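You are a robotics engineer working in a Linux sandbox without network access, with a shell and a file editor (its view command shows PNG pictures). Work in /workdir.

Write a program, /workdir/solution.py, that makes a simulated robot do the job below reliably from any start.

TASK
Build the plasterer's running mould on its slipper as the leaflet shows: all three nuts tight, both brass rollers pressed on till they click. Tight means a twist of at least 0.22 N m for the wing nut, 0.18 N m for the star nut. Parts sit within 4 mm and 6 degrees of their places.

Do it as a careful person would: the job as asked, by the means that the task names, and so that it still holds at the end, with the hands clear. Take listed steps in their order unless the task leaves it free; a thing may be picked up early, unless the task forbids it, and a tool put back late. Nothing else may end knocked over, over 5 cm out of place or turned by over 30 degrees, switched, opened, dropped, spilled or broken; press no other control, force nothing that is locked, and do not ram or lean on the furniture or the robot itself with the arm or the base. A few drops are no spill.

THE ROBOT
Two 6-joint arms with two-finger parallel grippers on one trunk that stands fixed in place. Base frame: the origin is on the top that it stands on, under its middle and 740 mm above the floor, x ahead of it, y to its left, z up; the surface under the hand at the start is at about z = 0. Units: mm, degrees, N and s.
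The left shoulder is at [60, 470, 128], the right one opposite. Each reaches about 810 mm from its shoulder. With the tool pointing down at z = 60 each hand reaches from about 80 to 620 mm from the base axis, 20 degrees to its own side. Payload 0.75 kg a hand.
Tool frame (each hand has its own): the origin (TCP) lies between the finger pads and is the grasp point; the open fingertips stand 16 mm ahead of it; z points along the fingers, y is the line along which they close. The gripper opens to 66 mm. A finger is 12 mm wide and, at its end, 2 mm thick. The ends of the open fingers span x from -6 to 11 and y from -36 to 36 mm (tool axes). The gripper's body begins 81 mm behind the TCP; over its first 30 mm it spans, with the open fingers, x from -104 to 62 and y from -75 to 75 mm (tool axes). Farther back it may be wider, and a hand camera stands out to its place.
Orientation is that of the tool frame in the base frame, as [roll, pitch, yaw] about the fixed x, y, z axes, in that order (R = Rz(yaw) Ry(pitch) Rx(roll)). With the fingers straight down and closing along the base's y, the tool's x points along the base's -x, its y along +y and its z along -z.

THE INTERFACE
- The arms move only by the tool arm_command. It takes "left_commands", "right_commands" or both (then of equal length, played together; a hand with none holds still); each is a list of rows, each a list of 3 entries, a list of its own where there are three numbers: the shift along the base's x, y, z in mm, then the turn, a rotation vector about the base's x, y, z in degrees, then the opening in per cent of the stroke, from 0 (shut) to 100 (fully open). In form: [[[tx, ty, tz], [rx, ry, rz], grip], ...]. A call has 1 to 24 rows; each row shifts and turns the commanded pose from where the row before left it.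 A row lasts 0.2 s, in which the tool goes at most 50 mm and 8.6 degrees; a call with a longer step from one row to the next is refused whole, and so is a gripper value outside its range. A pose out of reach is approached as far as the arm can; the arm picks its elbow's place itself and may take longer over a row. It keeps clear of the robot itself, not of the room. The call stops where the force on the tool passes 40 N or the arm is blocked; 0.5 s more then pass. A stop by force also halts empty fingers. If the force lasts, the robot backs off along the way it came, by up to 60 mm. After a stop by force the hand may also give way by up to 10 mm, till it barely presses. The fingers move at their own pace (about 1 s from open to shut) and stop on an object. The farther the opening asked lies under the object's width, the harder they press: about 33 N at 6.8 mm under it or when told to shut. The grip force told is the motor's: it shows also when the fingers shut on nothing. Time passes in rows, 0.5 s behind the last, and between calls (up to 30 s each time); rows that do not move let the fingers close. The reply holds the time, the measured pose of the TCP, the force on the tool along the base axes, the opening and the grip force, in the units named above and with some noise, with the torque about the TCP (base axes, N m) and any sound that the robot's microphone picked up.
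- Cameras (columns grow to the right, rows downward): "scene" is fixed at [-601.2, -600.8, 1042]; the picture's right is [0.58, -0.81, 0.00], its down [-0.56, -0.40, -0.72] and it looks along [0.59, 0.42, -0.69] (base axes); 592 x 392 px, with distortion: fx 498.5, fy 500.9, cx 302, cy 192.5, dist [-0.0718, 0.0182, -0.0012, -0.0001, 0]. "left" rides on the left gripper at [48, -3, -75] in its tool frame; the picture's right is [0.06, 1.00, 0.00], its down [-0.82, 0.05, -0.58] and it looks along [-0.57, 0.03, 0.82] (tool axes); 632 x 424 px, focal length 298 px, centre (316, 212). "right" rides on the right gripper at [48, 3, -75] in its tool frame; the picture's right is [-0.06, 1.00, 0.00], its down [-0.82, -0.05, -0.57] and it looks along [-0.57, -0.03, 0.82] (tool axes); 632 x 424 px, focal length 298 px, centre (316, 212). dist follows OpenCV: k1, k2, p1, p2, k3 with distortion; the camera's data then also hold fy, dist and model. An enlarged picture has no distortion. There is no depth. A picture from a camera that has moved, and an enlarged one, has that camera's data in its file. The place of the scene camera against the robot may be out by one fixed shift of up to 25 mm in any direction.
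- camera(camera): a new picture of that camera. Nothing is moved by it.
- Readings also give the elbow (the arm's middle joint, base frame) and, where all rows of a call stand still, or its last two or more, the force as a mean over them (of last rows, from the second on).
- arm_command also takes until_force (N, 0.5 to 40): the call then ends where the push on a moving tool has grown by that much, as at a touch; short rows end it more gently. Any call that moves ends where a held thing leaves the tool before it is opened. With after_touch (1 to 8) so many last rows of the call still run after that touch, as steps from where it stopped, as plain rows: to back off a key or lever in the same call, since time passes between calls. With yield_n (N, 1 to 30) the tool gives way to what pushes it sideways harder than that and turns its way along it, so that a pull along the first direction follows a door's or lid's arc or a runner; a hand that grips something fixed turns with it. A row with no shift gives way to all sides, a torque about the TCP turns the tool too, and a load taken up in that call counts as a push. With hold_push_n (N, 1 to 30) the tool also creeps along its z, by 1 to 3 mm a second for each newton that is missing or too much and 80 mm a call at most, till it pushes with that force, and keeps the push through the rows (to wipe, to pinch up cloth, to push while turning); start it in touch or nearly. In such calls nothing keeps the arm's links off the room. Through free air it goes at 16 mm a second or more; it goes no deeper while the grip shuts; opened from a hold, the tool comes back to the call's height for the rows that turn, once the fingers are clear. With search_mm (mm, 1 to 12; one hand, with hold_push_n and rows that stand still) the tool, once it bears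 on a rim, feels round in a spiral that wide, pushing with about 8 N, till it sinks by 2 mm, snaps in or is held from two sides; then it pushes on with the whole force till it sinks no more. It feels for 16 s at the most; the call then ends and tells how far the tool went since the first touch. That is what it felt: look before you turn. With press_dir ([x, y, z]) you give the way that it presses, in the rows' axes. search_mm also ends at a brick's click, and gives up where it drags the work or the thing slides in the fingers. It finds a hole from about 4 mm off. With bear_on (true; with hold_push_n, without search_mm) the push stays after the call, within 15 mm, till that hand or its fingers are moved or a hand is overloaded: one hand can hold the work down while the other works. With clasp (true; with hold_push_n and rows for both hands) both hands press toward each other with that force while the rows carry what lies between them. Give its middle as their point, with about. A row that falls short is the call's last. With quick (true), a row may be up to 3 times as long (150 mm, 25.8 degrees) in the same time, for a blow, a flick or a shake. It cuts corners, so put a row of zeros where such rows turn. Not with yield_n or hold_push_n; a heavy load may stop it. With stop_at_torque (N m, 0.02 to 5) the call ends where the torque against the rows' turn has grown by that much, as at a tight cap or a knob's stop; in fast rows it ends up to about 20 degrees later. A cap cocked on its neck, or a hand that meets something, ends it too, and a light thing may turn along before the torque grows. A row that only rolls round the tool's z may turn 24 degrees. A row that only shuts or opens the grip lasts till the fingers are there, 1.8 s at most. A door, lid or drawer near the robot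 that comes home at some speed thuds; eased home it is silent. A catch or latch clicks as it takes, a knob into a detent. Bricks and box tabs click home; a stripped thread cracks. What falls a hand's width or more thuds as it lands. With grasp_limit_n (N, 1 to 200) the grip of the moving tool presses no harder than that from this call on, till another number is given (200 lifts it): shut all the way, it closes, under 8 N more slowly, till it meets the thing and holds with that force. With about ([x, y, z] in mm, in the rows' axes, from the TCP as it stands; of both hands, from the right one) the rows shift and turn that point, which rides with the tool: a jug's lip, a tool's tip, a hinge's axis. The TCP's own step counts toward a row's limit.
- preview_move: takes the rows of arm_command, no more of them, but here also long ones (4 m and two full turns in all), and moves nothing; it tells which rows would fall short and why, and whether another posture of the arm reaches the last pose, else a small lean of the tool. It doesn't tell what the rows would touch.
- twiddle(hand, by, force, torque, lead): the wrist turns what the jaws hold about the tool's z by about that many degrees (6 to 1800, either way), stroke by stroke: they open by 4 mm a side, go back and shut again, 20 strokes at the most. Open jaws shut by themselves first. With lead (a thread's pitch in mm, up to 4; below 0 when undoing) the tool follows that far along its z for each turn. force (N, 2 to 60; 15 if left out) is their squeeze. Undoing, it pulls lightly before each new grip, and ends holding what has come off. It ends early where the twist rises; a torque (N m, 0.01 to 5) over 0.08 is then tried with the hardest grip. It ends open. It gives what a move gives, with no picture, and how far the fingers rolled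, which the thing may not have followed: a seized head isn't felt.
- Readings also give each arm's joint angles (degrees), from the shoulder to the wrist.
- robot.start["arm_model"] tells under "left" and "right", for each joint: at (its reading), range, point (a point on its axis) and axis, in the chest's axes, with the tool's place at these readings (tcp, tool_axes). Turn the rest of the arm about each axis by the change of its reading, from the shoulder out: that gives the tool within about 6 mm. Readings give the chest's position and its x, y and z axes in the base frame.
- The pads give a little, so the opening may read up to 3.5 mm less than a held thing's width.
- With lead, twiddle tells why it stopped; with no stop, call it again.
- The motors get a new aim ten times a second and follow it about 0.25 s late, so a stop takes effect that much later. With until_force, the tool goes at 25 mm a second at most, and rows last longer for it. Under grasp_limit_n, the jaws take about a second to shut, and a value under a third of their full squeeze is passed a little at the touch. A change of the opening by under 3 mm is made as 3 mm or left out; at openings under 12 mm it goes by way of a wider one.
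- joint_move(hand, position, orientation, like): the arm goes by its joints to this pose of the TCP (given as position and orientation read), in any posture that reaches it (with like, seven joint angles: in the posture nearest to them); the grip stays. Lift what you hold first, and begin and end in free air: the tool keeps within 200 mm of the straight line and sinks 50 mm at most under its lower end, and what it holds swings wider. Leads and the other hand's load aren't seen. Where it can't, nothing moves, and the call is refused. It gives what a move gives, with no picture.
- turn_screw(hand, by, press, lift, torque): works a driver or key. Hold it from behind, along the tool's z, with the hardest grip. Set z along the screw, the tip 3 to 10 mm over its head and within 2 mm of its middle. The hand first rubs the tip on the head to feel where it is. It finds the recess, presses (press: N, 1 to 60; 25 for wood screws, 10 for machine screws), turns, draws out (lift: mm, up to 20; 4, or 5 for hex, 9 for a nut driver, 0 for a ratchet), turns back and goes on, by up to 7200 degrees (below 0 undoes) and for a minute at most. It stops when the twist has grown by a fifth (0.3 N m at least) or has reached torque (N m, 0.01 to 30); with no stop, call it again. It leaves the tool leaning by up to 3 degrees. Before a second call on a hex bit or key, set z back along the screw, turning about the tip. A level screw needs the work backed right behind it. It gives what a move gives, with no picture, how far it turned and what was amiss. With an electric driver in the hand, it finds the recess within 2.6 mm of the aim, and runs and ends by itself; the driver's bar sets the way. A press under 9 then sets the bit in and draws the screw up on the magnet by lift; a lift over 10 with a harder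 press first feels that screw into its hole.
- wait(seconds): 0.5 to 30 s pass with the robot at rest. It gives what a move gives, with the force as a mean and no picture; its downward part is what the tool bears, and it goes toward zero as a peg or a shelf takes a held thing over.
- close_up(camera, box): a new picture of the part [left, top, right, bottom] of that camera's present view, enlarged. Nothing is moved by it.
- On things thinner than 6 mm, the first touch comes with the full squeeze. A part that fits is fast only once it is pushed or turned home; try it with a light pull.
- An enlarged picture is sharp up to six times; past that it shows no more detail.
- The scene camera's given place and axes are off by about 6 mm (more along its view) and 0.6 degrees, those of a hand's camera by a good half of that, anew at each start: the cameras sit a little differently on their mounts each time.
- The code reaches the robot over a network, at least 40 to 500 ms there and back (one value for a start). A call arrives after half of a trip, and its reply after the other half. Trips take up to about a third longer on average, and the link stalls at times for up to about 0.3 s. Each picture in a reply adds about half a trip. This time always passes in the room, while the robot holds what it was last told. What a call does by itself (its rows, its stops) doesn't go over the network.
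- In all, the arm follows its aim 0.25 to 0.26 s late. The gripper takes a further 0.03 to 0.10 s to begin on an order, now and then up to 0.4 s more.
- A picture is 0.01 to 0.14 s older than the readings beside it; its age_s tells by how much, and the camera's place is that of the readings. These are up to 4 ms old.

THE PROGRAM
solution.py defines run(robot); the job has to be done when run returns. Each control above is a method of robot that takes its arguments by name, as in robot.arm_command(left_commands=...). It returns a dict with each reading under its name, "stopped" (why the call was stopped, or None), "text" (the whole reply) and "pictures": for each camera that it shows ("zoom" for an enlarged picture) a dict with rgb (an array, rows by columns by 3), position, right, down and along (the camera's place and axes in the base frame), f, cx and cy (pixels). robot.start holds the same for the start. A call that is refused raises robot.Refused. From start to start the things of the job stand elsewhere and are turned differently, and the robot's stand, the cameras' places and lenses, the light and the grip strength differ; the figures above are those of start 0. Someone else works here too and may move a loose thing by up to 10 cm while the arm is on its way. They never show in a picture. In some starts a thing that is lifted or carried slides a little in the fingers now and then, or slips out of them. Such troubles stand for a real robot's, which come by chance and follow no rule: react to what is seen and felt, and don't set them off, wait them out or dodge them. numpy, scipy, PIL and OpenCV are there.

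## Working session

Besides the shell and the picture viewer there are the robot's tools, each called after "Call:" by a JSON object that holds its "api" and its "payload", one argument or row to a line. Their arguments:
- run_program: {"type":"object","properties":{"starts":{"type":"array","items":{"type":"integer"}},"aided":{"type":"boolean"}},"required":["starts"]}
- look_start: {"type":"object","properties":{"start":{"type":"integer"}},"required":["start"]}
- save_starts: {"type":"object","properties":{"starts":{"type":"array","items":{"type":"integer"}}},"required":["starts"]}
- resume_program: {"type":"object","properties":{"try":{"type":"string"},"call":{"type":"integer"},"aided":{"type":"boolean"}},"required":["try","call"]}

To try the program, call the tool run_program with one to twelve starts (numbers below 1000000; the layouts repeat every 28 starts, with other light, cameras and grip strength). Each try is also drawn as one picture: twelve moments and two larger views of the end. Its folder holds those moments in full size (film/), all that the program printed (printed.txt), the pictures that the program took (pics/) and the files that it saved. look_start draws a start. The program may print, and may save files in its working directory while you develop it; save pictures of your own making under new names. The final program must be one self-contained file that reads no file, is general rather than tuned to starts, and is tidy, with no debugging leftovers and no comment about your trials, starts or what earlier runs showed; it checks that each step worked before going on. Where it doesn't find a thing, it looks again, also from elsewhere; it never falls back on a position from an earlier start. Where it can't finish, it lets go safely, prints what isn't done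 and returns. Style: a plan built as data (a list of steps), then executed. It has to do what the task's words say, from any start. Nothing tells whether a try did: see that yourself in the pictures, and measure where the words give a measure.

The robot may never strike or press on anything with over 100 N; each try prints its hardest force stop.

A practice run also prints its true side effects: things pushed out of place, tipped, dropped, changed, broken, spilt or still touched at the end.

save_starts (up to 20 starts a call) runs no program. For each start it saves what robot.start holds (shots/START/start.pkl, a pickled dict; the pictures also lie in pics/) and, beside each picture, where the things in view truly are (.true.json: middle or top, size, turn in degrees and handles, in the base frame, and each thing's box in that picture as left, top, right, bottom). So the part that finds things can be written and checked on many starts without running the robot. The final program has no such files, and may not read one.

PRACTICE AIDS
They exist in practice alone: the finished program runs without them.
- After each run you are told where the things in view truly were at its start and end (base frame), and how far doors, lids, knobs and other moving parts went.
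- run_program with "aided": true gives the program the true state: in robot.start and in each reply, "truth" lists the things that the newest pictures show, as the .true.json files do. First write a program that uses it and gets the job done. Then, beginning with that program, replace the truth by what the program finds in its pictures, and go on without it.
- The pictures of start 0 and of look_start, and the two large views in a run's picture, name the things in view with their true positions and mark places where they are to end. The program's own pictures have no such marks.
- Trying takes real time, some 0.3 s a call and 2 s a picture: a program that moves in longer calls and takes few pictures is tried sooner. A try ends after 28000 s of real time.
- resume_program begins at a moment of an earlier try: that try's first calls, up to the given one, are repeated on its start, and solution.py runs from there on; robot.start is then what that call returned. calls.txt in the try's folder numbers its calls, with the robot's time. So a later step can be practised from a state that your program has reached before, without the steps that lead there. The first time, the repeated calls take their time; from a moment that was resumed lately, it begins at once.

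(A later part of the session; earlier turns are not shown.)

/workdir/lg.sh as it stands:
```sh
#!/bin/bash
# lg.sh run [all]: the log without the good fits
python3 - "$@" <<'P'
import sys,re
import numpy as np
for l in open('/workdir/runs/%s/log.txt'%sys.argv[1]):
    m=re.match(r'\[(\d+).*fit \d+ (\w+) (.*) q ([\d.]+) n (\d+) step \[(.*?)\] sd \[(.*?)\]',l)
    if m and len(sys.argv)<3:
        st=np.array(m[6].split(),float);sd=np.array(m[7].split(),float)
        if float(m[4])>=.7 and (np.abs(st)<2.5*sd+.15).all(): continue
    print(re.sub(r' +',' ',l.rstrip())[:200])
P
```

Call:
{"api": "run_program", "payload": {
  "starts": [56,57,58,59,60,61,62,63]
}}

```text
start 56: the program ran to its end; ended at 1735 s after 1097 calls; force stops 0; side effects: none; picture: runs/031_start56/film.png
truly, at the start (base frame, mm): mould slipper middle [146.0, 2.0, 27.0], turned -83.0 degrees; mould stock middle [215.0, 195.0, 83.0], turned -90.0 degrees; zinc template middle [161.0, 314.0, 89.0], turned -90.0 degrees; mould brace middle [152.0, -267.0, 48.0], turned -66.0 degrees; thick washer middle [15.0, -275.0, 16.0], turned -93.0 degrees; mould brace middle [380.0, -300.0, 48.0], turned -133.0 degrees; thick washer middle [12.0, -340.0, 21.0], turned -90.0 degrees; wing nut middle [68.0, -249.0, 20.0], turned -59.0 degrees; guide roller middle [69.0, 199.0, 9.0], turned -110.0 degrees; wing nut middle [77.0, -338.0, 20.0], turned -109.0 degrees; guide roller middle [32.0, 148.0, 9.0], turned -111.0 degrees; star nut middle [31.0, 327.0, 15.0], turned -90.0 degrees; masking tape roll middle [510.0, 450.0, 18.0], turned -90.0 degrees; leaflet middle [418.0, 27.0, 133.0], turned -98.0 degrees
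truly, at the end (base frame, mm): mould slipper middle [187.0, -3.0, 27.0], turned -89.0 degrees; mould stock middle [186.0, -3.0, 83.0], turned -89.0 degrees; zinc template middle [171.0, -4.0, 98.0], turned -89.0 degrees; mould brace middle [227.0, 64.0, 69.0], turned 91.0 degrees; thick washer middle [230.0, -108.0, 36.0], turned 134.0 degrees; mould brace middle [229.0, -69.0, 69.0], turned -90.0 degrees; thick washer middle [228.0, 105.0, 36.0], turned 166.0 degrees; wing nut middle [230.0, -109.0, 50.0], turned 149.0 degrees; guide roller middle [136.0, 112.0, 31.0], turned -115.0 degrees; wing nut middle [228.0, 104.0, 50.0], turned 111.0 degrees; guide roller middle [138.0, -118.0, 31.0], turned -115.0 degrees; star nut middle [198.0, -3.0, 164.0], turned -64.0 degrees; masking tape roll middle [510.0, 450.0, 18.0], turned -90.0 degrees; leaflet middle [418.0, 27.0, 133.0], turned -98.0 degrees
fit brace (right): the brace isn't where it was
fit roller (right): the roller isn't where it was
fit roller (right): the roller can't be found
step 20 real 3421 sim 1735

start 57: the program ran to its end; ended at 1357 s after 899 calls; force stops 0; side effects: none; picture: runs/031_start57/film.png
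truly, at the start (base frame, mm): mould slipper middle [178.0, -1.0, 27.0], turned -110.0 degrees; mould stock middle [215.0, 195.0, 83.0], turned -90.0 degrees; zinc template middle [161.0, 314.0, 89.0], turned -90.0 degrees; mould brace middle [200.0, -229.0, 48.0], turned -96.0 degrees; thick washer middle [12.0, -260.0, 21.0], turned -90.0 degrees; mould brace middle [267.0, -263.0, 48.0], turned -102.0 degrees; thick washer middle [32.0, -313.0, 11.0], turned -97.0 degrees; wing nut middle [63.0, -256.0, 20.0], turned -81.0 degrees; guide roller middle [43.0, 166.0, 9.0], turned -100.0 degrees; wing nut middle [80.0, -323.0, 20.0], turned -96.0 degrees; guide roller middle [-36.0, 197.0, 9.0], turned -73.0 degrees; star nut middle [67.0, 316.0, 15.0], turned -119.0 degrees; leaflet middle [458.0, -152.0, 133.0], turned -78.0 degrees
truly, at the end (base frame, mm): mould slipper middle [200.0, -2.0, 27.0], turned -96.0 degrees; mould stock middle [199.0, -2.0, 83.0], turned -96.0 degrees; zinc template middle [184.0, -3.0, 98.0], turned -96.0 degrees; mould brace middle [234.0, -72.0, 69.0], turned -96.0 degrees; thick washer middle [253.0, 100.0, 36.0], turned -148.0 degrees; mould brace middle [248.0, 60.0, 69.0], turned 85.0 degrees; thick washer middle [229.0, -112.0, 36.0], turned 123.0 degrees; wing nut middle [253.0, 100.0, 50.0], turned -59.0 degrees; guide roller middle [162.0, 118.0, 31.0], turned -99.0 degrees; wing nut middle [230.0, -112.0, 50.0], turned 172.0 degrees; guide roller middle [-36.0, 197.0, 9.0], turned -73.0 degrees; star nut middle [211.0, -3.0, 164.0], turned -118.0 degrees; masking tape roll middle [510.0, 450.0, 18.0], turned -90.0 degrees; leaflet middle [458.0, -152.0, 133.0], turned -78.0 degrees
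fit roller (right): the right hand can't get at the roller
fit roller (right): the right hand can't get at the roller
fit roller (right): the right hand can't get at the roller
fit roller (right): the right hand can't get at the roller
fit roller (right): the right hand can't get at the roller
fit roller (right): the right hand can't get at the roller
FAILED ('fit', 'roller', 'right')
step 17 real 3015 sim 1357

start 58: the program ran to its end; ended at 1328 s after 951 calls; force stops 0; side effects: none; picture: runs/031_start58/film.png
truly, at the start (base frame, mm): mould slipper middle [212.0, -24.0, 27.0], turned -74.0 degrees; mould stock middle [215.0, 195.0, 83.0], turned -90.0 degrees; zinc template middle [161.0, 314.0, 89.0], turned -90.0 degrees; mould brace middle [177.0, -349.0, 48.0], turned -92.0 degrees; thick washer middle [23.0, -282.0, 11.0], turned -101.0 degrees; mould brace middle [256.0, -339.0, 48.0], turned -117.0 degrees; thick washer middle [16.0, -320.0, 11.0], turned -88.0 degrees; wing nut middle [81.0, -267.0, 20.0], turned -61.0 degrees; guide roller middle [136.0, 157.0, 9.0], turned -88.0 degrees; wing nut middle [67.0, -329.0, 20.0], turned -98.0 degrees; guide roller middle [-2.0, 285.0, 9.0], turned -76.0 degrees; star nut middle [-6.0, 228.0, 15.0], turned -63.0 degrees; masking tape roll middle [510.0, 450.0, 18.0], turned -90.0 degrees; leaflet middle [485.0, -46.0, 133.0], turned -86.0 degrees
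truly, at the end (base frame, mm): mould slipper middle [204.0, -6.0, 27.0], turned -95.0 degrees; mould stock middle [203.0, -6.0, 83.0], turned -95.0 degrees; zinc template middle [188.0, -6.0, 98.0], turned -95.0 degrees; mould brace middle [240.0, -75.0, 69.0], turned -95.0 degrees; mould brace middle [251.0, 57.0, 69.0], turned 85.0 degrees; thick washer middle [237.0, -115.0, 36.0], turned -149.0 degrees; wing nut middle [237.0, -116.0, 50.0], turned -69.0 degrees; guide roller middle [163.0, 113.0, 31.0], turned -15.0 degrees; wing nut middle [254.0, 97.0, 50.0], turned 105.0 degrees; guide roller middle [145.0, -116.0, 31.0], turned -49.0 degrees; star nut middle [215.0, -7.0, 164.0], turned -82.0 degrees; masking tape roll middle [510.0, 450.0, 18.0], turned -90.0 degrees; leaflet middle [485.0, -46.0, 133.0], turned -86.0 degrees
step 20 real 2914 sim 1328

start 59: the program ran to its end; ended at 1636 s after 1062 calls; force stops 1, the hardest at 43 N; side effects: none; picture: runs/031_start59/film.png
truly, at the start (base frame, mm): mould slipper middle [159.0, 7.0, 27.0], turned -101.0 degrees; mould stock middle [215.0, 195.0, 83.0], turned -90.0 degrees; zinc template middle [161.0, 314.0, 89.0], turned -90.0 degrees; mould brace middle [172.0, -272.0, 48.0], turned -102.0 degrees; thick washer middle [26.0, -300.0, 11.0], turned -86.0 degrees; mould brace middle [289.0, -260.0, 48.0], turned -92.0 degrees; thick washer middle [28.0, -340.0, 16.0], turned -88.0 degrees; wing nut middle [68.0, -263.0, 20.0], turned -79.0 degrees; guide roller middle [173.0, 240.0, 9.0], turned -51.0 degrees; wing nut middle [65.0, -340.0, 20.0], turned -94.0 degrees; guide roller middle [120.0, 224.0, 9.0], turned -103.0 degrees; star nut middle [37.0,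 264.0, 15.0], turned -55.0 degrees; masking tape roll middle [510.0, 450.0, 18.0], turned -90.0 degrees; leaflet middle [478.0, -107.0, 133.0], turned -98.0 degrees
truly, at the end (base frame, mm): mould slipper middle [195.0, -13.0, 27.0], turned -92.0 degrees; mould stock middle [195.0, -13.0, 83.0], turned -92.0 degrees; zinc template middle [179.0, -14.0, 98.0], turned -92.0 degrees; mould brace middle [236.0, -81.0, 69.0], turned -92.0 degrees; thick washer middle [234.0, -122.0, 36.0], turned 157.0 degrees; mould brace middle [240.0, 51.0, 69.0], turned 88.0 degrees; thick washer middle [241.0, 92.0, 36.0], turned -151.0 degrees; wing nut middle [234.0, -121.0, 50.0], turned 167.0 degrees; guide roller middle [141.0, -127.0, 31.0], turned 39.0 degrees; wing nut middle [241.0, 92.0, 50.0], turned 145.0 degrees; guide roller middle [149.0, 103.0, 31.0], turned -88.0 degrees; star nut middle [207.0, -14.0, 164.0], turned 51.0 degrees; masking tape roll middle [510.0, 450.0, 18.0], turned -90.0 degrees; leaflet middle [478.0, -107.0, 133.0], turned -98.0 degrees
hand_over brace (left): the brace doesn't go on
fit roller (right): there is too little room at the roller
step 20 real 3251 sim 1636

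start 60: the program ran to its end; ended at 1773 s after 1306 calls; force stops 0; side effects: none; picture: runs/031_start60/film.png
truly, at the start (base frame, mm): mould slipper middle [169.0, -57.0, 27.0], turned -104.0 degrees; mould stock middle [215.0, 195.0, 83.0], turned -90.0 degrees; zinc template middle [161.0, 314.0, 89.0], turned -90.0 degrees; mould brace middle [187.0, -315.0, 48.0], turned -87.0 degrees; thick washer middle [27.0, -289.0, 11.0], turned -93.0 degrees; mould brace middle [296.0, -346.0, 48.0], turned -89.0 degrees; thick washer middle [27.0, -341.0, 16.0], turned -82.0 degrees; wing nut middle [70.0, -267.0, 20.0], turned -77.0 degrees; guide roller middle [115.0, 202.0, 9.0], turned -93.0 degrees; wing nut middle [83.0, -328.0, 20.0], turned -101.0 degrees; guide roller middle [53.0, 220.0, 9.0], turned -83.0 degrees; star nut middle [167.0, 393.0, 15.0], turned -101.0 degrees; masking tape roll middle [510.0, 450.0, 18.0], turned -90.0 degrees; leaflet middle [486.0, -107.0, 133.0], turned -93.0 degrees
truly, at the end (base frame, mm): mould slipper middle [202.0, -6.0, 27.0], turned -95.0 degrees; mould stock middle [201.0, -5.0, 83.0], turned -96.0 degrees; zinc template middle [186.0, -5.0, 98.0], turned -96.0 degrees; mould brace middle [238.0, -75.0, 69.0], turned -95.0 degrees; thick washer middle [233.0, -116.0, 36.0], turned -96.0 degrees; mould brace middle [249.0, 56.0, 69.0], turned 85.0 degrees; thick washer middle [253.0, 96.0, 36.0], turned -145.0 degrees; wing nut middle [234.0, -116.0, 50.0], turned 145.0 degrees; guide roller middle [162.0, 113.0, 31.0], turned -104.0 degrees; wing nut middle [253.0, 97.0, 50.0], turned 53.0 degrees; guide roller middle [141.0, -116.0, 31.0], turned -87.0 degrees; star nut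 middle [213.0, -7.0, 164.0], turned -93.0 degrees; masking tape roll middle [510.0, 450.0, 18.0], turned -90.0 degrees; leaflet middle [486.0, -107.0, 133.0], turned -93.0 degrees
centre slipper (left): the slipper isn't in the middle
fit stock (left): the stock doesn't go on
fit stock (left): the stock doesn't go on
fit washer (left): the washer isn't where it was
fit wing nut (right): the wing nut doesn't go on
fit wing nut (right): the wing nut doesn't go on
fit wing nut (left): the wing nut doesn't go on
step 20 real 3475 sim 1773

start 61: the program ran to its end; ended at 1304 s after 958 calls; force stops 0; side effects: none; picture: runs/031_start61/film.png
truly, at the start (base frame, mm): mould slipper middle [216.0, -59.0, 27.0], turned -96.0 degrees; mould stock middle [215.0, 195.0, 83.0], turned -90.0 degrees; zinc template middle [161.0, 314.0, 89.0], turned -90.0 degrees; mould brace middle [133.0, -307.0, 48.0], turned -80.0 degrees; thick washer middle [12.0, -260.0, 21.0], turned -90.0 degrees; mould brace middle [201.0, -327.0, 48.0], turned -106.0 degrees; thick washer middle [15.0, -323.0, 16.0], turned -111.0 degrees; wing nut middle [80.0, -251.0, 20.0], turned -75.0 degrees; guide roller middle [101.0, 123.0, 9.0], turned -91.0 degrees; wing nut middle [61.0, -337.0, 20.0], turned -114.0 degrees; guide roller middle [99.0, 267.0, 9.0], turned -109.0 degrees; star nut middle [12.0, 298.0, 15.0], turned -115.0 degrees; masking tape roll middle [510.0, 450.0, 18.0], turned -90.0 degrees; leaflet middle [480.0, -161.0, 133.0], turned -95.0 degrees
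truly, at the end (base frame, mm): mould slipper middle [194.0, -3.0, 27.0], turned -94.0 degrees; mould stock middle [194.0, -3.0, 83.0], turned -94.0 degrees; zinc template middle [179.0, -3.0, 98.0], turned -94.0 degrees; mould brace middle [231.0, -72.0, 69.0], turned -94.0 degrees; thick washer middle [229.0, -112.0, 36.0], turned -106.0 degrees; mould brace middle [240.0, 60.0, 69.0], turned 86.0 degrees; thick washer middle [243.0, 101.0, 36.0], turned -144.0 degrees; wing nut middle [228.0, -112.0, 50.0], turned -104.0 degrees; guide roller middle [136.0, -114.0, 31.0], turned -85.0 degrees; wing nut middle [243.0, 101.0, 50.0], turned 162.0 degrees; guide roller middle [152.0, 115.0, 31.0], turned -107.0 degrees; star nut middle [206.0, -4.0, 164.0], turned -127.0 degrees; masking tape roll middle [510.0, 450.0, 18.0], turned -90.0 degrees; leaflet middle [503.0, -168.0, 133.0], turned -96.0 degrees
fit template (left): the left arm was held up on its way
step 20 real 2933 sim 1304

start 62: the program ran to its end; ended at 676 s after 470 calls; force stops 0; side effects: none; picture: runs/031_start62/film.png
truly, at the start (base frame, mm): mould slipper middle [197.0, 2.0, 27.0], turned -79.0 degrees; mould stock middle [215.0, 195.0, 83.0], turned -90.0 degrees; zinc template middle [161.0, 314.0, 89.0], turned -90.0 degrees; mould brace middle [150.0, -311.0, 48.0], turned -72.0 degrees; thick washer middle [12.0, -260.0, 21.0], turned -90.0 degrees; mould brace middle [314.0, -196.0, 48.0], turned -91.0 degrees; thick washer middle [12.0, -340.0, 21.0], turned -90.0 degrees; wing nut middle [82.0, -248.0, 20.0], turned -68.0 degrees; guide roller middle [22.0, 157.0, 9.0], turned -105.0 degrees; wing nut middle [58.0, -325.0, 20.0], turned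 -118.0 degrees; guide roller middle [76.0, 144.0, 9.0], turned -103.0 degrees; star nut middle [68.0, 345.0, 15.0], turned -108.0 degrees; masking tape roll middle [510.0, 450.0, 18.0], turned -90.0 degrees; leaflet middle [467.0, -26.0, 133.0], turned -95.0 degrees
truly, at the end (base frame, mm): mould slipper middle [208.0, -4.0, 27.0], turned -91.0 degrees; mould stock middle [208.0, -4.0, 83.0], turned -90.0 degrees; zinc template middle [161.0, 314.0, 89.0], turned -90.0 degrees; mould brace middle [250.0, -70.0, 70.0], turned -90.0 degrees; thick washer middle [249.0, -110.0, 37.0], turned -119.0 degrees; mould brace middle [250.0, 62.0, 70.0], turned 90.0 degrees; thick washer middle [12.0, -340.0, 21.0], turned -90.0 degrees; wing nut middle [82.0, -248.0, 20.0], turned -68.0 degrees; guide roller middle [22.0, 157.0, 9.0], turned -105.0 degrees; wing nut middle [58.0, -325.0, 20.0], turned -118.0 degrees; guide roller middle [76.0, 144.0, 9.0], turned -103.0 degrees; star nut middle [68.0, 345.0, 15.0], turned -108.0 degrees; masking tape roll middle [510.0, 450.0, 18.0], turned -90.0 degrees
fit washer (left): the left hand can't get at the washer
fit washer (left): the left hand can't get at the washer
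fit washer (left): the left hand can't get at the washer
fit washer (left): the left hand can't get at the washer
fit washer (left): the left hand can't get at the washer
fit washer (left): the left hand can't get at the washer
FAILED ('fit', 'washer', 'left')
step 7 real 1304 sim 676

start 63: the program ran to its end; ended at 1818 s after 1084 calls; force stops 0; side effects: none; picture: runs/031_start63/film.png
truly, at the start (base frame, mm): mould slipper middle [156.0, -38.0, 27.0], turned -85.0 degrees; mould stock middle [215.0, 195.0, 83.0], turned -90.0 degrees; zinc template middle [161.0, 314.0, 89.0], turned -90.0 degrees; mould brace middle [150.0, -349.0, 48.0], turned -53.0 degrees; thick washer middle [12.0, -279.0, 11.0], turned -90.0 degrees; mould brace middle [241.0, -349.0, 48.0], turned -101.0 degrees; thick washer middle [12.0, -340.0, 21.0], turned -90.0 degrees; wing nut middle [59.0, -261.0, 20.0], turned -63.0 degrees; guide roller middle [121.0, 198.0, 9.0], turned -72.0 degrees; wing nut middle [72.0, -341.0, 20.0], turned -101.0 degrees; guide roller middle [-13.0, 189.0, 9.0], turned -90.0 degrees; star nut middle [41.0, 281.0, 15.0], turned -72.0 degrees; masking tape roll middle [510.0, 450.0, 18.0], turned -90.0 degrees; leaflet middle [449.0, -73.0, 133.0], turned -105.0 degrees
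truly, at the end (base frame, mm): mould slipper middle [203.0, 1.0, 27.0], turned -96.0 degrees; mould stock middle [203.0, 1.0, 83.0], turned -97.0 degrees; zinc template middle [188.0, 1.0, 98.0], turned -97.0 degrees; mould brace middle [252.0, 62.0, 69.0], turned 84.0 degrees; mould brace middle [237.0, -70.0, 69.0], turned -96.0 degrees; thick washer middle [233.0, -110.0, 36.0], turned -121.0 degrees; wing nut middle [233.0, -110.0, 50.0], turned -57.0 degrees; guide roller middle [165.0, 120.0, 31.0], turned -82.0 degrees; wing nut middle [256.0, 102.0, 50.0], turned 103.0 degrees; guide roller middle [141.0, -108.0, 31.0], turned -89.0 degrees; star nut middle [215.0, -1.0, 164.0], turned -82.0 degrees; masking tape roll middle [510.0, 450.0, 18.0], turned -90.0 degrees; leaflet middle [482.0, -81.0, 133.0], turned -105.0 degrees
step 20 real 3465 sim 1818
```

View /workdir/runs/031_start63/film.png

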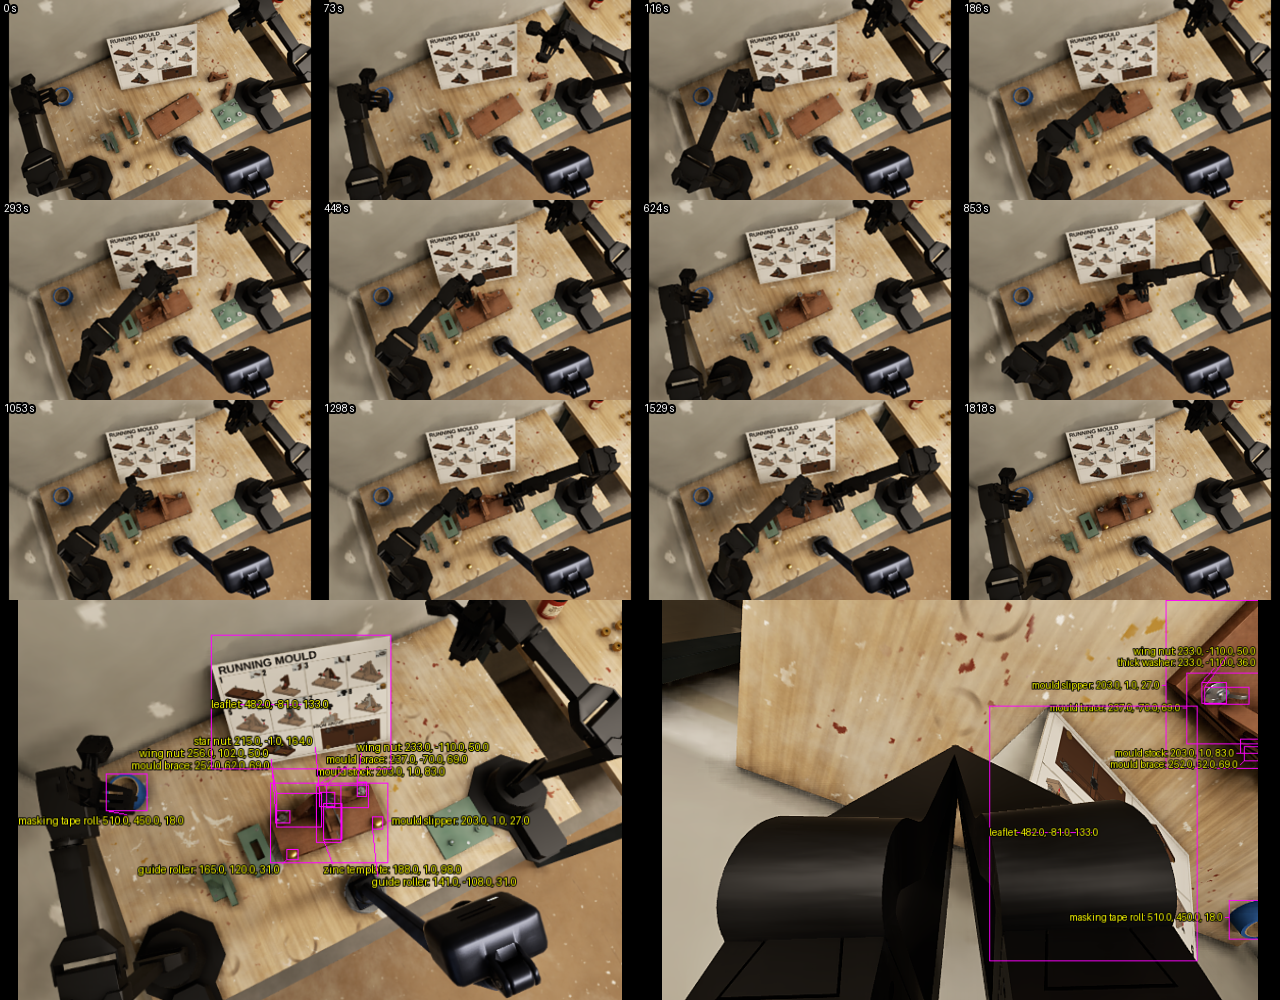

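```bash
cd /workdir; cp -r src old/src_031; ls runs/031_start63 | head -40; cat runs/031_start63/printed.txt | tail; ./lg.sh 031_start63 | grep -v "spot \|  q6\|stroke\|lower\|CHECKP" | cut -c1-170 | head -120
```

```text
calls.txt
ck_0050.pkl
ck_0074.pkl
ck_0104.pkl
ck_0138.pkl
ck_0182.pkl
ck_0243.pkl
ck_0294.pkl
ck_0376.pkl
ck_0407.pkl
ck_0549.pkl
ck_0629.pkl
ck_0787.pkl
ck_0823.pkl
ck_0853.pkl
ck_0957.pkl
ck_0987.pkl
ck_1006.pkl
ck_1065.pkl
ck_1083.pkl
ck_1084.pkl
film
film.png
fits.pkl
log.txt
moves.pkl
ov
pics
printed.txt
solution.py
step 20 real 3465 sim 1818
[0 0s] STEP 0 survey things left real 2
[6 13s] FOUND slipper [169.62 -40.89 -0. 0. 0. 2.82]
[6 13s] FOUND tray [ 37.61 -298.09 -0. -0. -0. -2.52]
[6 13s] FOUND brace [ 144.59 -353.15 -0. 0. -0. 34.42]
[6 13s] FOUND brace [ 236.29 -357.44 0. -0. -0. -14.09]
[7 13s] FOUND washer [ 9.58 -278.29 8. -0. 0. -138.48]
[7 13s] FOUND washer [ 6.44 -339.12 18.01 -0. 0. -1.16]
[7 13s] FOUND wing nut [ 57. -261.68 8. 0. -0. 25.3 ]
[8 13s] fit 8 right wing nut q 0.68 n 43 step [-2.91 1.55 -4.54 0.01 -0.03 0.19] sd [2.21 1.4 3.67 0.11 0.12 0.41]
[12 42s] FOUND stock [232.77 187.78 22.1 -0.04 -0.05 -1.87]
[15 42s] FOUND roller [135.69 195.61 -0. 0. -0. 167.63]
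[18 74s] FOUND leaflet [453.7 -84.33 -0. 0.03 -0. -15.98]
[25 95s] FOUND template [170.99 312.12 14.01 0.05 -0.25 0.22]
[25 95s] FOUND star nut [ 36.84 277.95 -0. 0. 0. -162.37]
[26 95s] fit 26 left stock q 0.66 n 87 step [ 0.03 0.1 0.3 0.02 -0.03 0.01] sd [0.43 0.43 1.22 0.12 0.14 0.16]
[26 95s] FOUND roller [-19.47 185.34 0. 0. 0. 63.77]
[27 95s] fit 27 left stock q 0.58 n 160 step [ 0.01 0.13 -0.48 0.03 -0.01 -0.05] sd [0.39 0.39 1.06 0.11 0.12 0.14]
[28 95s] fit 28 left stock q 0.53 n 154 step [-0.12 -0.15 -0.71 -0.03 0.01 -0.01] sd [0.38 0.39 1.04 0.11 0.12 0.14]
[32 110s] fit 32 left wing nut q 0.68 n 134 step [-0.88 -0.64 -0.72 -0. -0.01 -0.1 ] sd [4.3 3.34 3.64 0.09 0.09 0.26]
[34 110s] fit 34 left leaflet q 0.80 n 141 step [ 1. -0.7 0. 0. -0. -0.23] sd [0.34 0.41 0.56 0.08 0.09 0.1 ]
[38 122s] fit 38 left slipper q 0.99 n 176 step [ 0.82 0.14 0.18 0.01 -0.15 0.13] sd [0.26 0.66 0.66 0.1 0.1 0.08]
[39 122s] fit 39 left stock q 0.53 n 166 step [0.05 0.34 0.54 0.05 0.03 0. ] sd [0.23 0.49 1.01 0.1 0.11 0.11]
[43 133s] fit 43 left wing nut q 0.68 n 121 step [-0.78 -0.58 -0.54 0. -0.01 -0.07] sd [5.18 3.7 3.77 0.09 0.09 0.24]
[49 149s] fit 49 right leaflet q 0.31 n 131 step [-0.52 0.13 -0.66 0.07 0.02 -0.08] sd [0.48 0.62 0.89 0.12 0.14 0.11]
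[50 149s] FOUND wing nut [ 66.2 -345.39 8. -0.01 0. 168.58]
[50 149s] STEP 1 centre slipper left real 387
[50 149s] centre [208. -4. 0. 0. 0. 0.] 0.010000000000000002
[63 176s] off [ 0.59 -0.63 -0.72 -0.01 -0.15 0.31] False
[74 191s] slipper [202.79 -4.29 0. 0. -0. 0.13]
[74 191s] STEP 2 hand_over brace left real 462
[74 191s] shift right brace [192.62 71.69 22. ] cost 2.785890785165443 [ -0. 21.15 64.81 123.66 123.66 -7.56] 29.8
[85 212s] off [-0.79 -0.66 0.74 0.22 -0.21 -0.18] False
[89 215s] in hand brace True 15.0 [ 0.33 -0.1 -0.56 -0.08 0.24 0.22]
[99 234s] aligned [-0.2 0.21 4.38 -0.09 0.22 -0.08]
[104 240s] STEP 3 fit stock left real 543
[104 240s] move stock cost 2.4933837167286015 [ 18.41 0. 116.04 -0. -173. -0. ] 32
[116 262s] off [-0.02 0.84 -0.4 -0.26 0.19 0.01] False
[119 265s] in hand stock True 17.7 [-0.56 0.07 1.71 0.4 -0.03 -0.03]
[131 284s] aligned [ 0.36 0.31 20.51 0.03 -0.1 -0.04]
[138 293s] seated stock [-0.04 -0.04 -0.1 0.04 -0.09 0.08]
[138 293s] STEP 4 fit brace right real 637
[138 293s] move brace cost 3.2284530454365705 [ 0. 24.85 64.81 -123.66 123.66 7.56] 29.8
[155 322s] off [ 1.18 -0.03 -0.39 -0.01 0.15 -0.2 ] False
[158 325s] in hand brace True 15.0 [-3.13 -0.07 0.53 0.26 1.94 0.12]
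[173 354s] aligned [ 0.17 0.5 34.11 0.09 -0.21 -0.06]
[182 365s] fit 182 right slipper q 0.62 n 112 step [-0.11 -0.01 0.05 -0. 0.01 0.01] sd [0.82 0.85 0.66 0.18 0.18 0.34]
[182 365s] seated brace [-0.19 0.01 0.56 -0.15 -0.14 -0.45]
[182 365s] STEP 5 fit brace left real 760
[182 365s] shift right brace [192.62 71.67 22. ] cost 2.9849852064865834 [ 0. 26.15 64.5 -127.28 127.28 0. ] 29.8
[191 379s] off [-0.66 -0.9 -1.09 -0.08 -0.04 -0.21] False
[194 382s] in hand brace True 15.0 [ 0.5 -0.18 1.36 -0.76 -0.51 0.15]
[198 399s] fit 198 right brace q 0.37 n 69 step [-0.35 0.05 -0.48 -0.06 -0.1 -0.08] sd [0.18 0.31 0.71 0.32 0.15 0.22]
[198 399s] fit 198 right brace q 0.94 n 68 step [-1.16 0.79 -7.41 1.16 0.95 -0.4 ] sd [2.01 2.02 2.12 6.01 6. 6. ]
[208 411s] aligned [-0.48 0.06 2.37 -0.04 -0.01 -0.17]
[212 416s] move brace cost 2.6377046440104834 [ 0. 23.52 64.95 -119.84 119.84 14.71] 29.8
[224 438s] off [0.11 0.31 0.59 0.03 0.08 0.1 ] False
[227 442s] in hand brace True 15.0 [-2.26 -0.13 0.18 -0.14 1.88 -0.05]
[234 452s] aligned [-0.01 -0.17 34.41 -0.21 -0.14 -0.17]
[243 463s] seated brace [-0.34 -0.16 0.47 -0.03 -0.2 0.38]
[243 463s] STEP 6 fit washer right real 923
[245 467s] preview right hand would fall short: row 4 (row 4: the arm would mee
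[246 467s] preview right hand would fall short: row 4 (row 4: the arm would mee
[247 467s] preview right hand would fall short: row 4 (row 4: the arm would mee
[248 467s] move washer cost 5.206709044940824 [ 7.32 6.14 12.83 47.02 -129.18 19. ] 35.556632001786994
[259 487s] off [-0.42 -0.09 -0.8 -0.14 -0.3 0.07] False
[263 490s] in hand washer True 20.4 [-0.68 -0.03 0.85 0.1 2.62 -0.14]
[267 498s] fit 267 right brace q 0.64 n 57 step [-0.21 -0.08 -0.07 0.02 -0.08 0.26] sd [0.23 0.25 0.67 0.24 0.23 0.27]
[271 504s] aligned [ 0.19 -0.2 22.53 -0.04 -0.04 0.05]
[283 517s] aligned [ 0.84 -1.15 22.14 -0.2 0.09 -0.12]
[294 528s] seated washer [-0.19 -0. 0.22 -0.09 0.18 -0.07]
[294 528s] STEP 7 fit washer left real 1056
[294 528s] drag [ 5.86 -283.17 10.5 ] [ 10.81 -288.12 10.5 ] [ 32.46 -300.62 10.5 ] 11.617455162072353 3.4982013357419515
[310 570s] shift right washer [244.67 -5.52 146.49] cost 3.457387207551802 [ 7.04 1.24 15.31 13.6 -155.47 2.89] 35.74179959001417
[321 593s] off [-0.35 -0.24 0.71 -0.17 0.15 0.11] False
[325 596s] in hand washer True 21.6 [-0.42 -0.03 -1.09 -0.06 4.03 0.21]
[328 604s] fit 328 right brace q 0.62 n 30 step [-0.28 -0.38 -0.12 0.31 -0.21 -0.01] sd [0.27 0.39 1.01 0.23 0.2 0.16]
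[331 607s] fit 331 right stock q 0.68 n 47 step [-0.07 0.17 -0.61 -0.12 0. 0.04] sd [0.24 0.26 0.69 0.14 0.13 0.13]
[332 609s] aligned [ 0.54 -0.26 3.05 0.04 0.02 -0.11]
[337 613s] move washer cost 2.5411489327754326 [ 3.87 0. 15.99 -0. -176. -0. ] 35.7734319588716
[350 640s] off [ 0.26 0.31 2.12 -0.16 0.2 0.01] False
[353 643s] fit 353 left washer q 0.69 n 38 step [ 1.24 0.02 -0.27 -4.01 -7.88 -0.19] sd [2.47 2.11 2.87 6.19 6.71 6.32]
[354 643s] in hand washer True 20.4 [-0.31 0.01 -0.96 0.07 0.43 -0.31]
[357 649s] fit 357 left slipper q 0.21 n 87 step [ 1.63 -0.26 0.36 -0.03 -0.03 -0.07] sd [0.92 0.92 0.88 0.2 0.2 0.2 ]
[367 660s] aligned [-0.26 0.51 22.55 0.01 0.07 -0.08]
[376 669s] seated washer [-0.23 0.11 0.75 0.29 0. -0.09]
[376 669s] STEP 8 fit wing nut right real 1332
[376 669s] move wing nut cost 3.1243538291778767 [ 3.28 -5.67 17.2 -81.04 -140.36 -14.29] 31.326864488582327
[388 693s] off [-0.33 -1.1 0.17 -0.01 0.05 0.05] False
[391 696s] fit 391 right wing nut q 0.79 n 128 step [-0.01 0.54 2.65 2.27 -0.04 5.5 ] sd [0.87 1.18 1.6 2.71 2.02 1.95]
[392 696s] in hand wing nut True 14.8 [-0.22 -0.54 1.85 -0.55 -2.38 5.69]
[398 705s] fit 398 right brace q 0.53 n 73 step [ 0.29 0.01 -0.02 0. 0.01 0.02] sd [0.29 0.28 0.68 0.17 0.13 0.13]
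[401 710s] aligned [ 0.17 0.07 9.75 -0.13 0.16 -0.02]
[407 715s] seated wing nut [ 0.22 0.29 1.45 -0.03 -0.42 2. ]
[407 715s] STEP 9 tighten wing nut right real 1416
[414 728s] window -18 168
[425 744s] arm_command {'stop_at_torque': 0.12} stopped: None
[435 762s] arm_command {'stop_at_torque': 0.12} stopped: None
[443 778s] arm_command {'stop_at_torque': 0.12} stopped: None
[451 793s] arm_command {'stop_at_torque': 0.12} stopped: None
[460 808s] arm_command {'stop_at_torque': 0.12} stopped: None
[467 822s] arm_command {'stop_at_torque': 0.12} stopped: None
[475 836s] arm_command {'stop_at_torque': 0.12} stopped: None
[482 848s] arm_command {'stop_at_torque': 0.12} stopped: None
[492 867s] arm_command {'stop_at_torque': 0.12} stopped: None
[499 881s] arm_command {'stop_at_torque': 0.12} stopped: None
[507 895s] arm_command {'stop_at_torque': 0.12} stopped: None
[515 911s] arm_command {'stop_at_torque': 0.12} stopped: None
[523 925s] arm_command {'stop_at_torque': 0.12} stopped: stopped in row 14 (right hand): the torque grew by the amount asked; the commanded pose is now the measured one
[527 929s] q6 131 twist 0.12 14.6
[529 932s] q6 135 twist 0.17 14.6
[531 934s] q6 139 twist 0.17 14.6
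[533 936s] q6 143 twist 0.23 14.7
[535 939s] q6 147 twist 0.31 14.7
[537 941s] q6 151 twist 0.33 14.7
[539 943s] q6 154 twist 0.45 14.7
[541 946s] q6 158 twist 0.48 14.7
[543 948s] q6 161 twist 0.59 14.7
[549 954s] tight wing nut 0.59 [ 41.93 -107.04 39.12]
[549 954s] STEP 10 fit wing nut left real 1994
[551 966s] shift right wing nut [242.09 -4.91 146.69] cost 3.523885350473511 [ -2.64 -7.25 16.55 -131.66 -92.19 -32.83] 28.291050011547316
```

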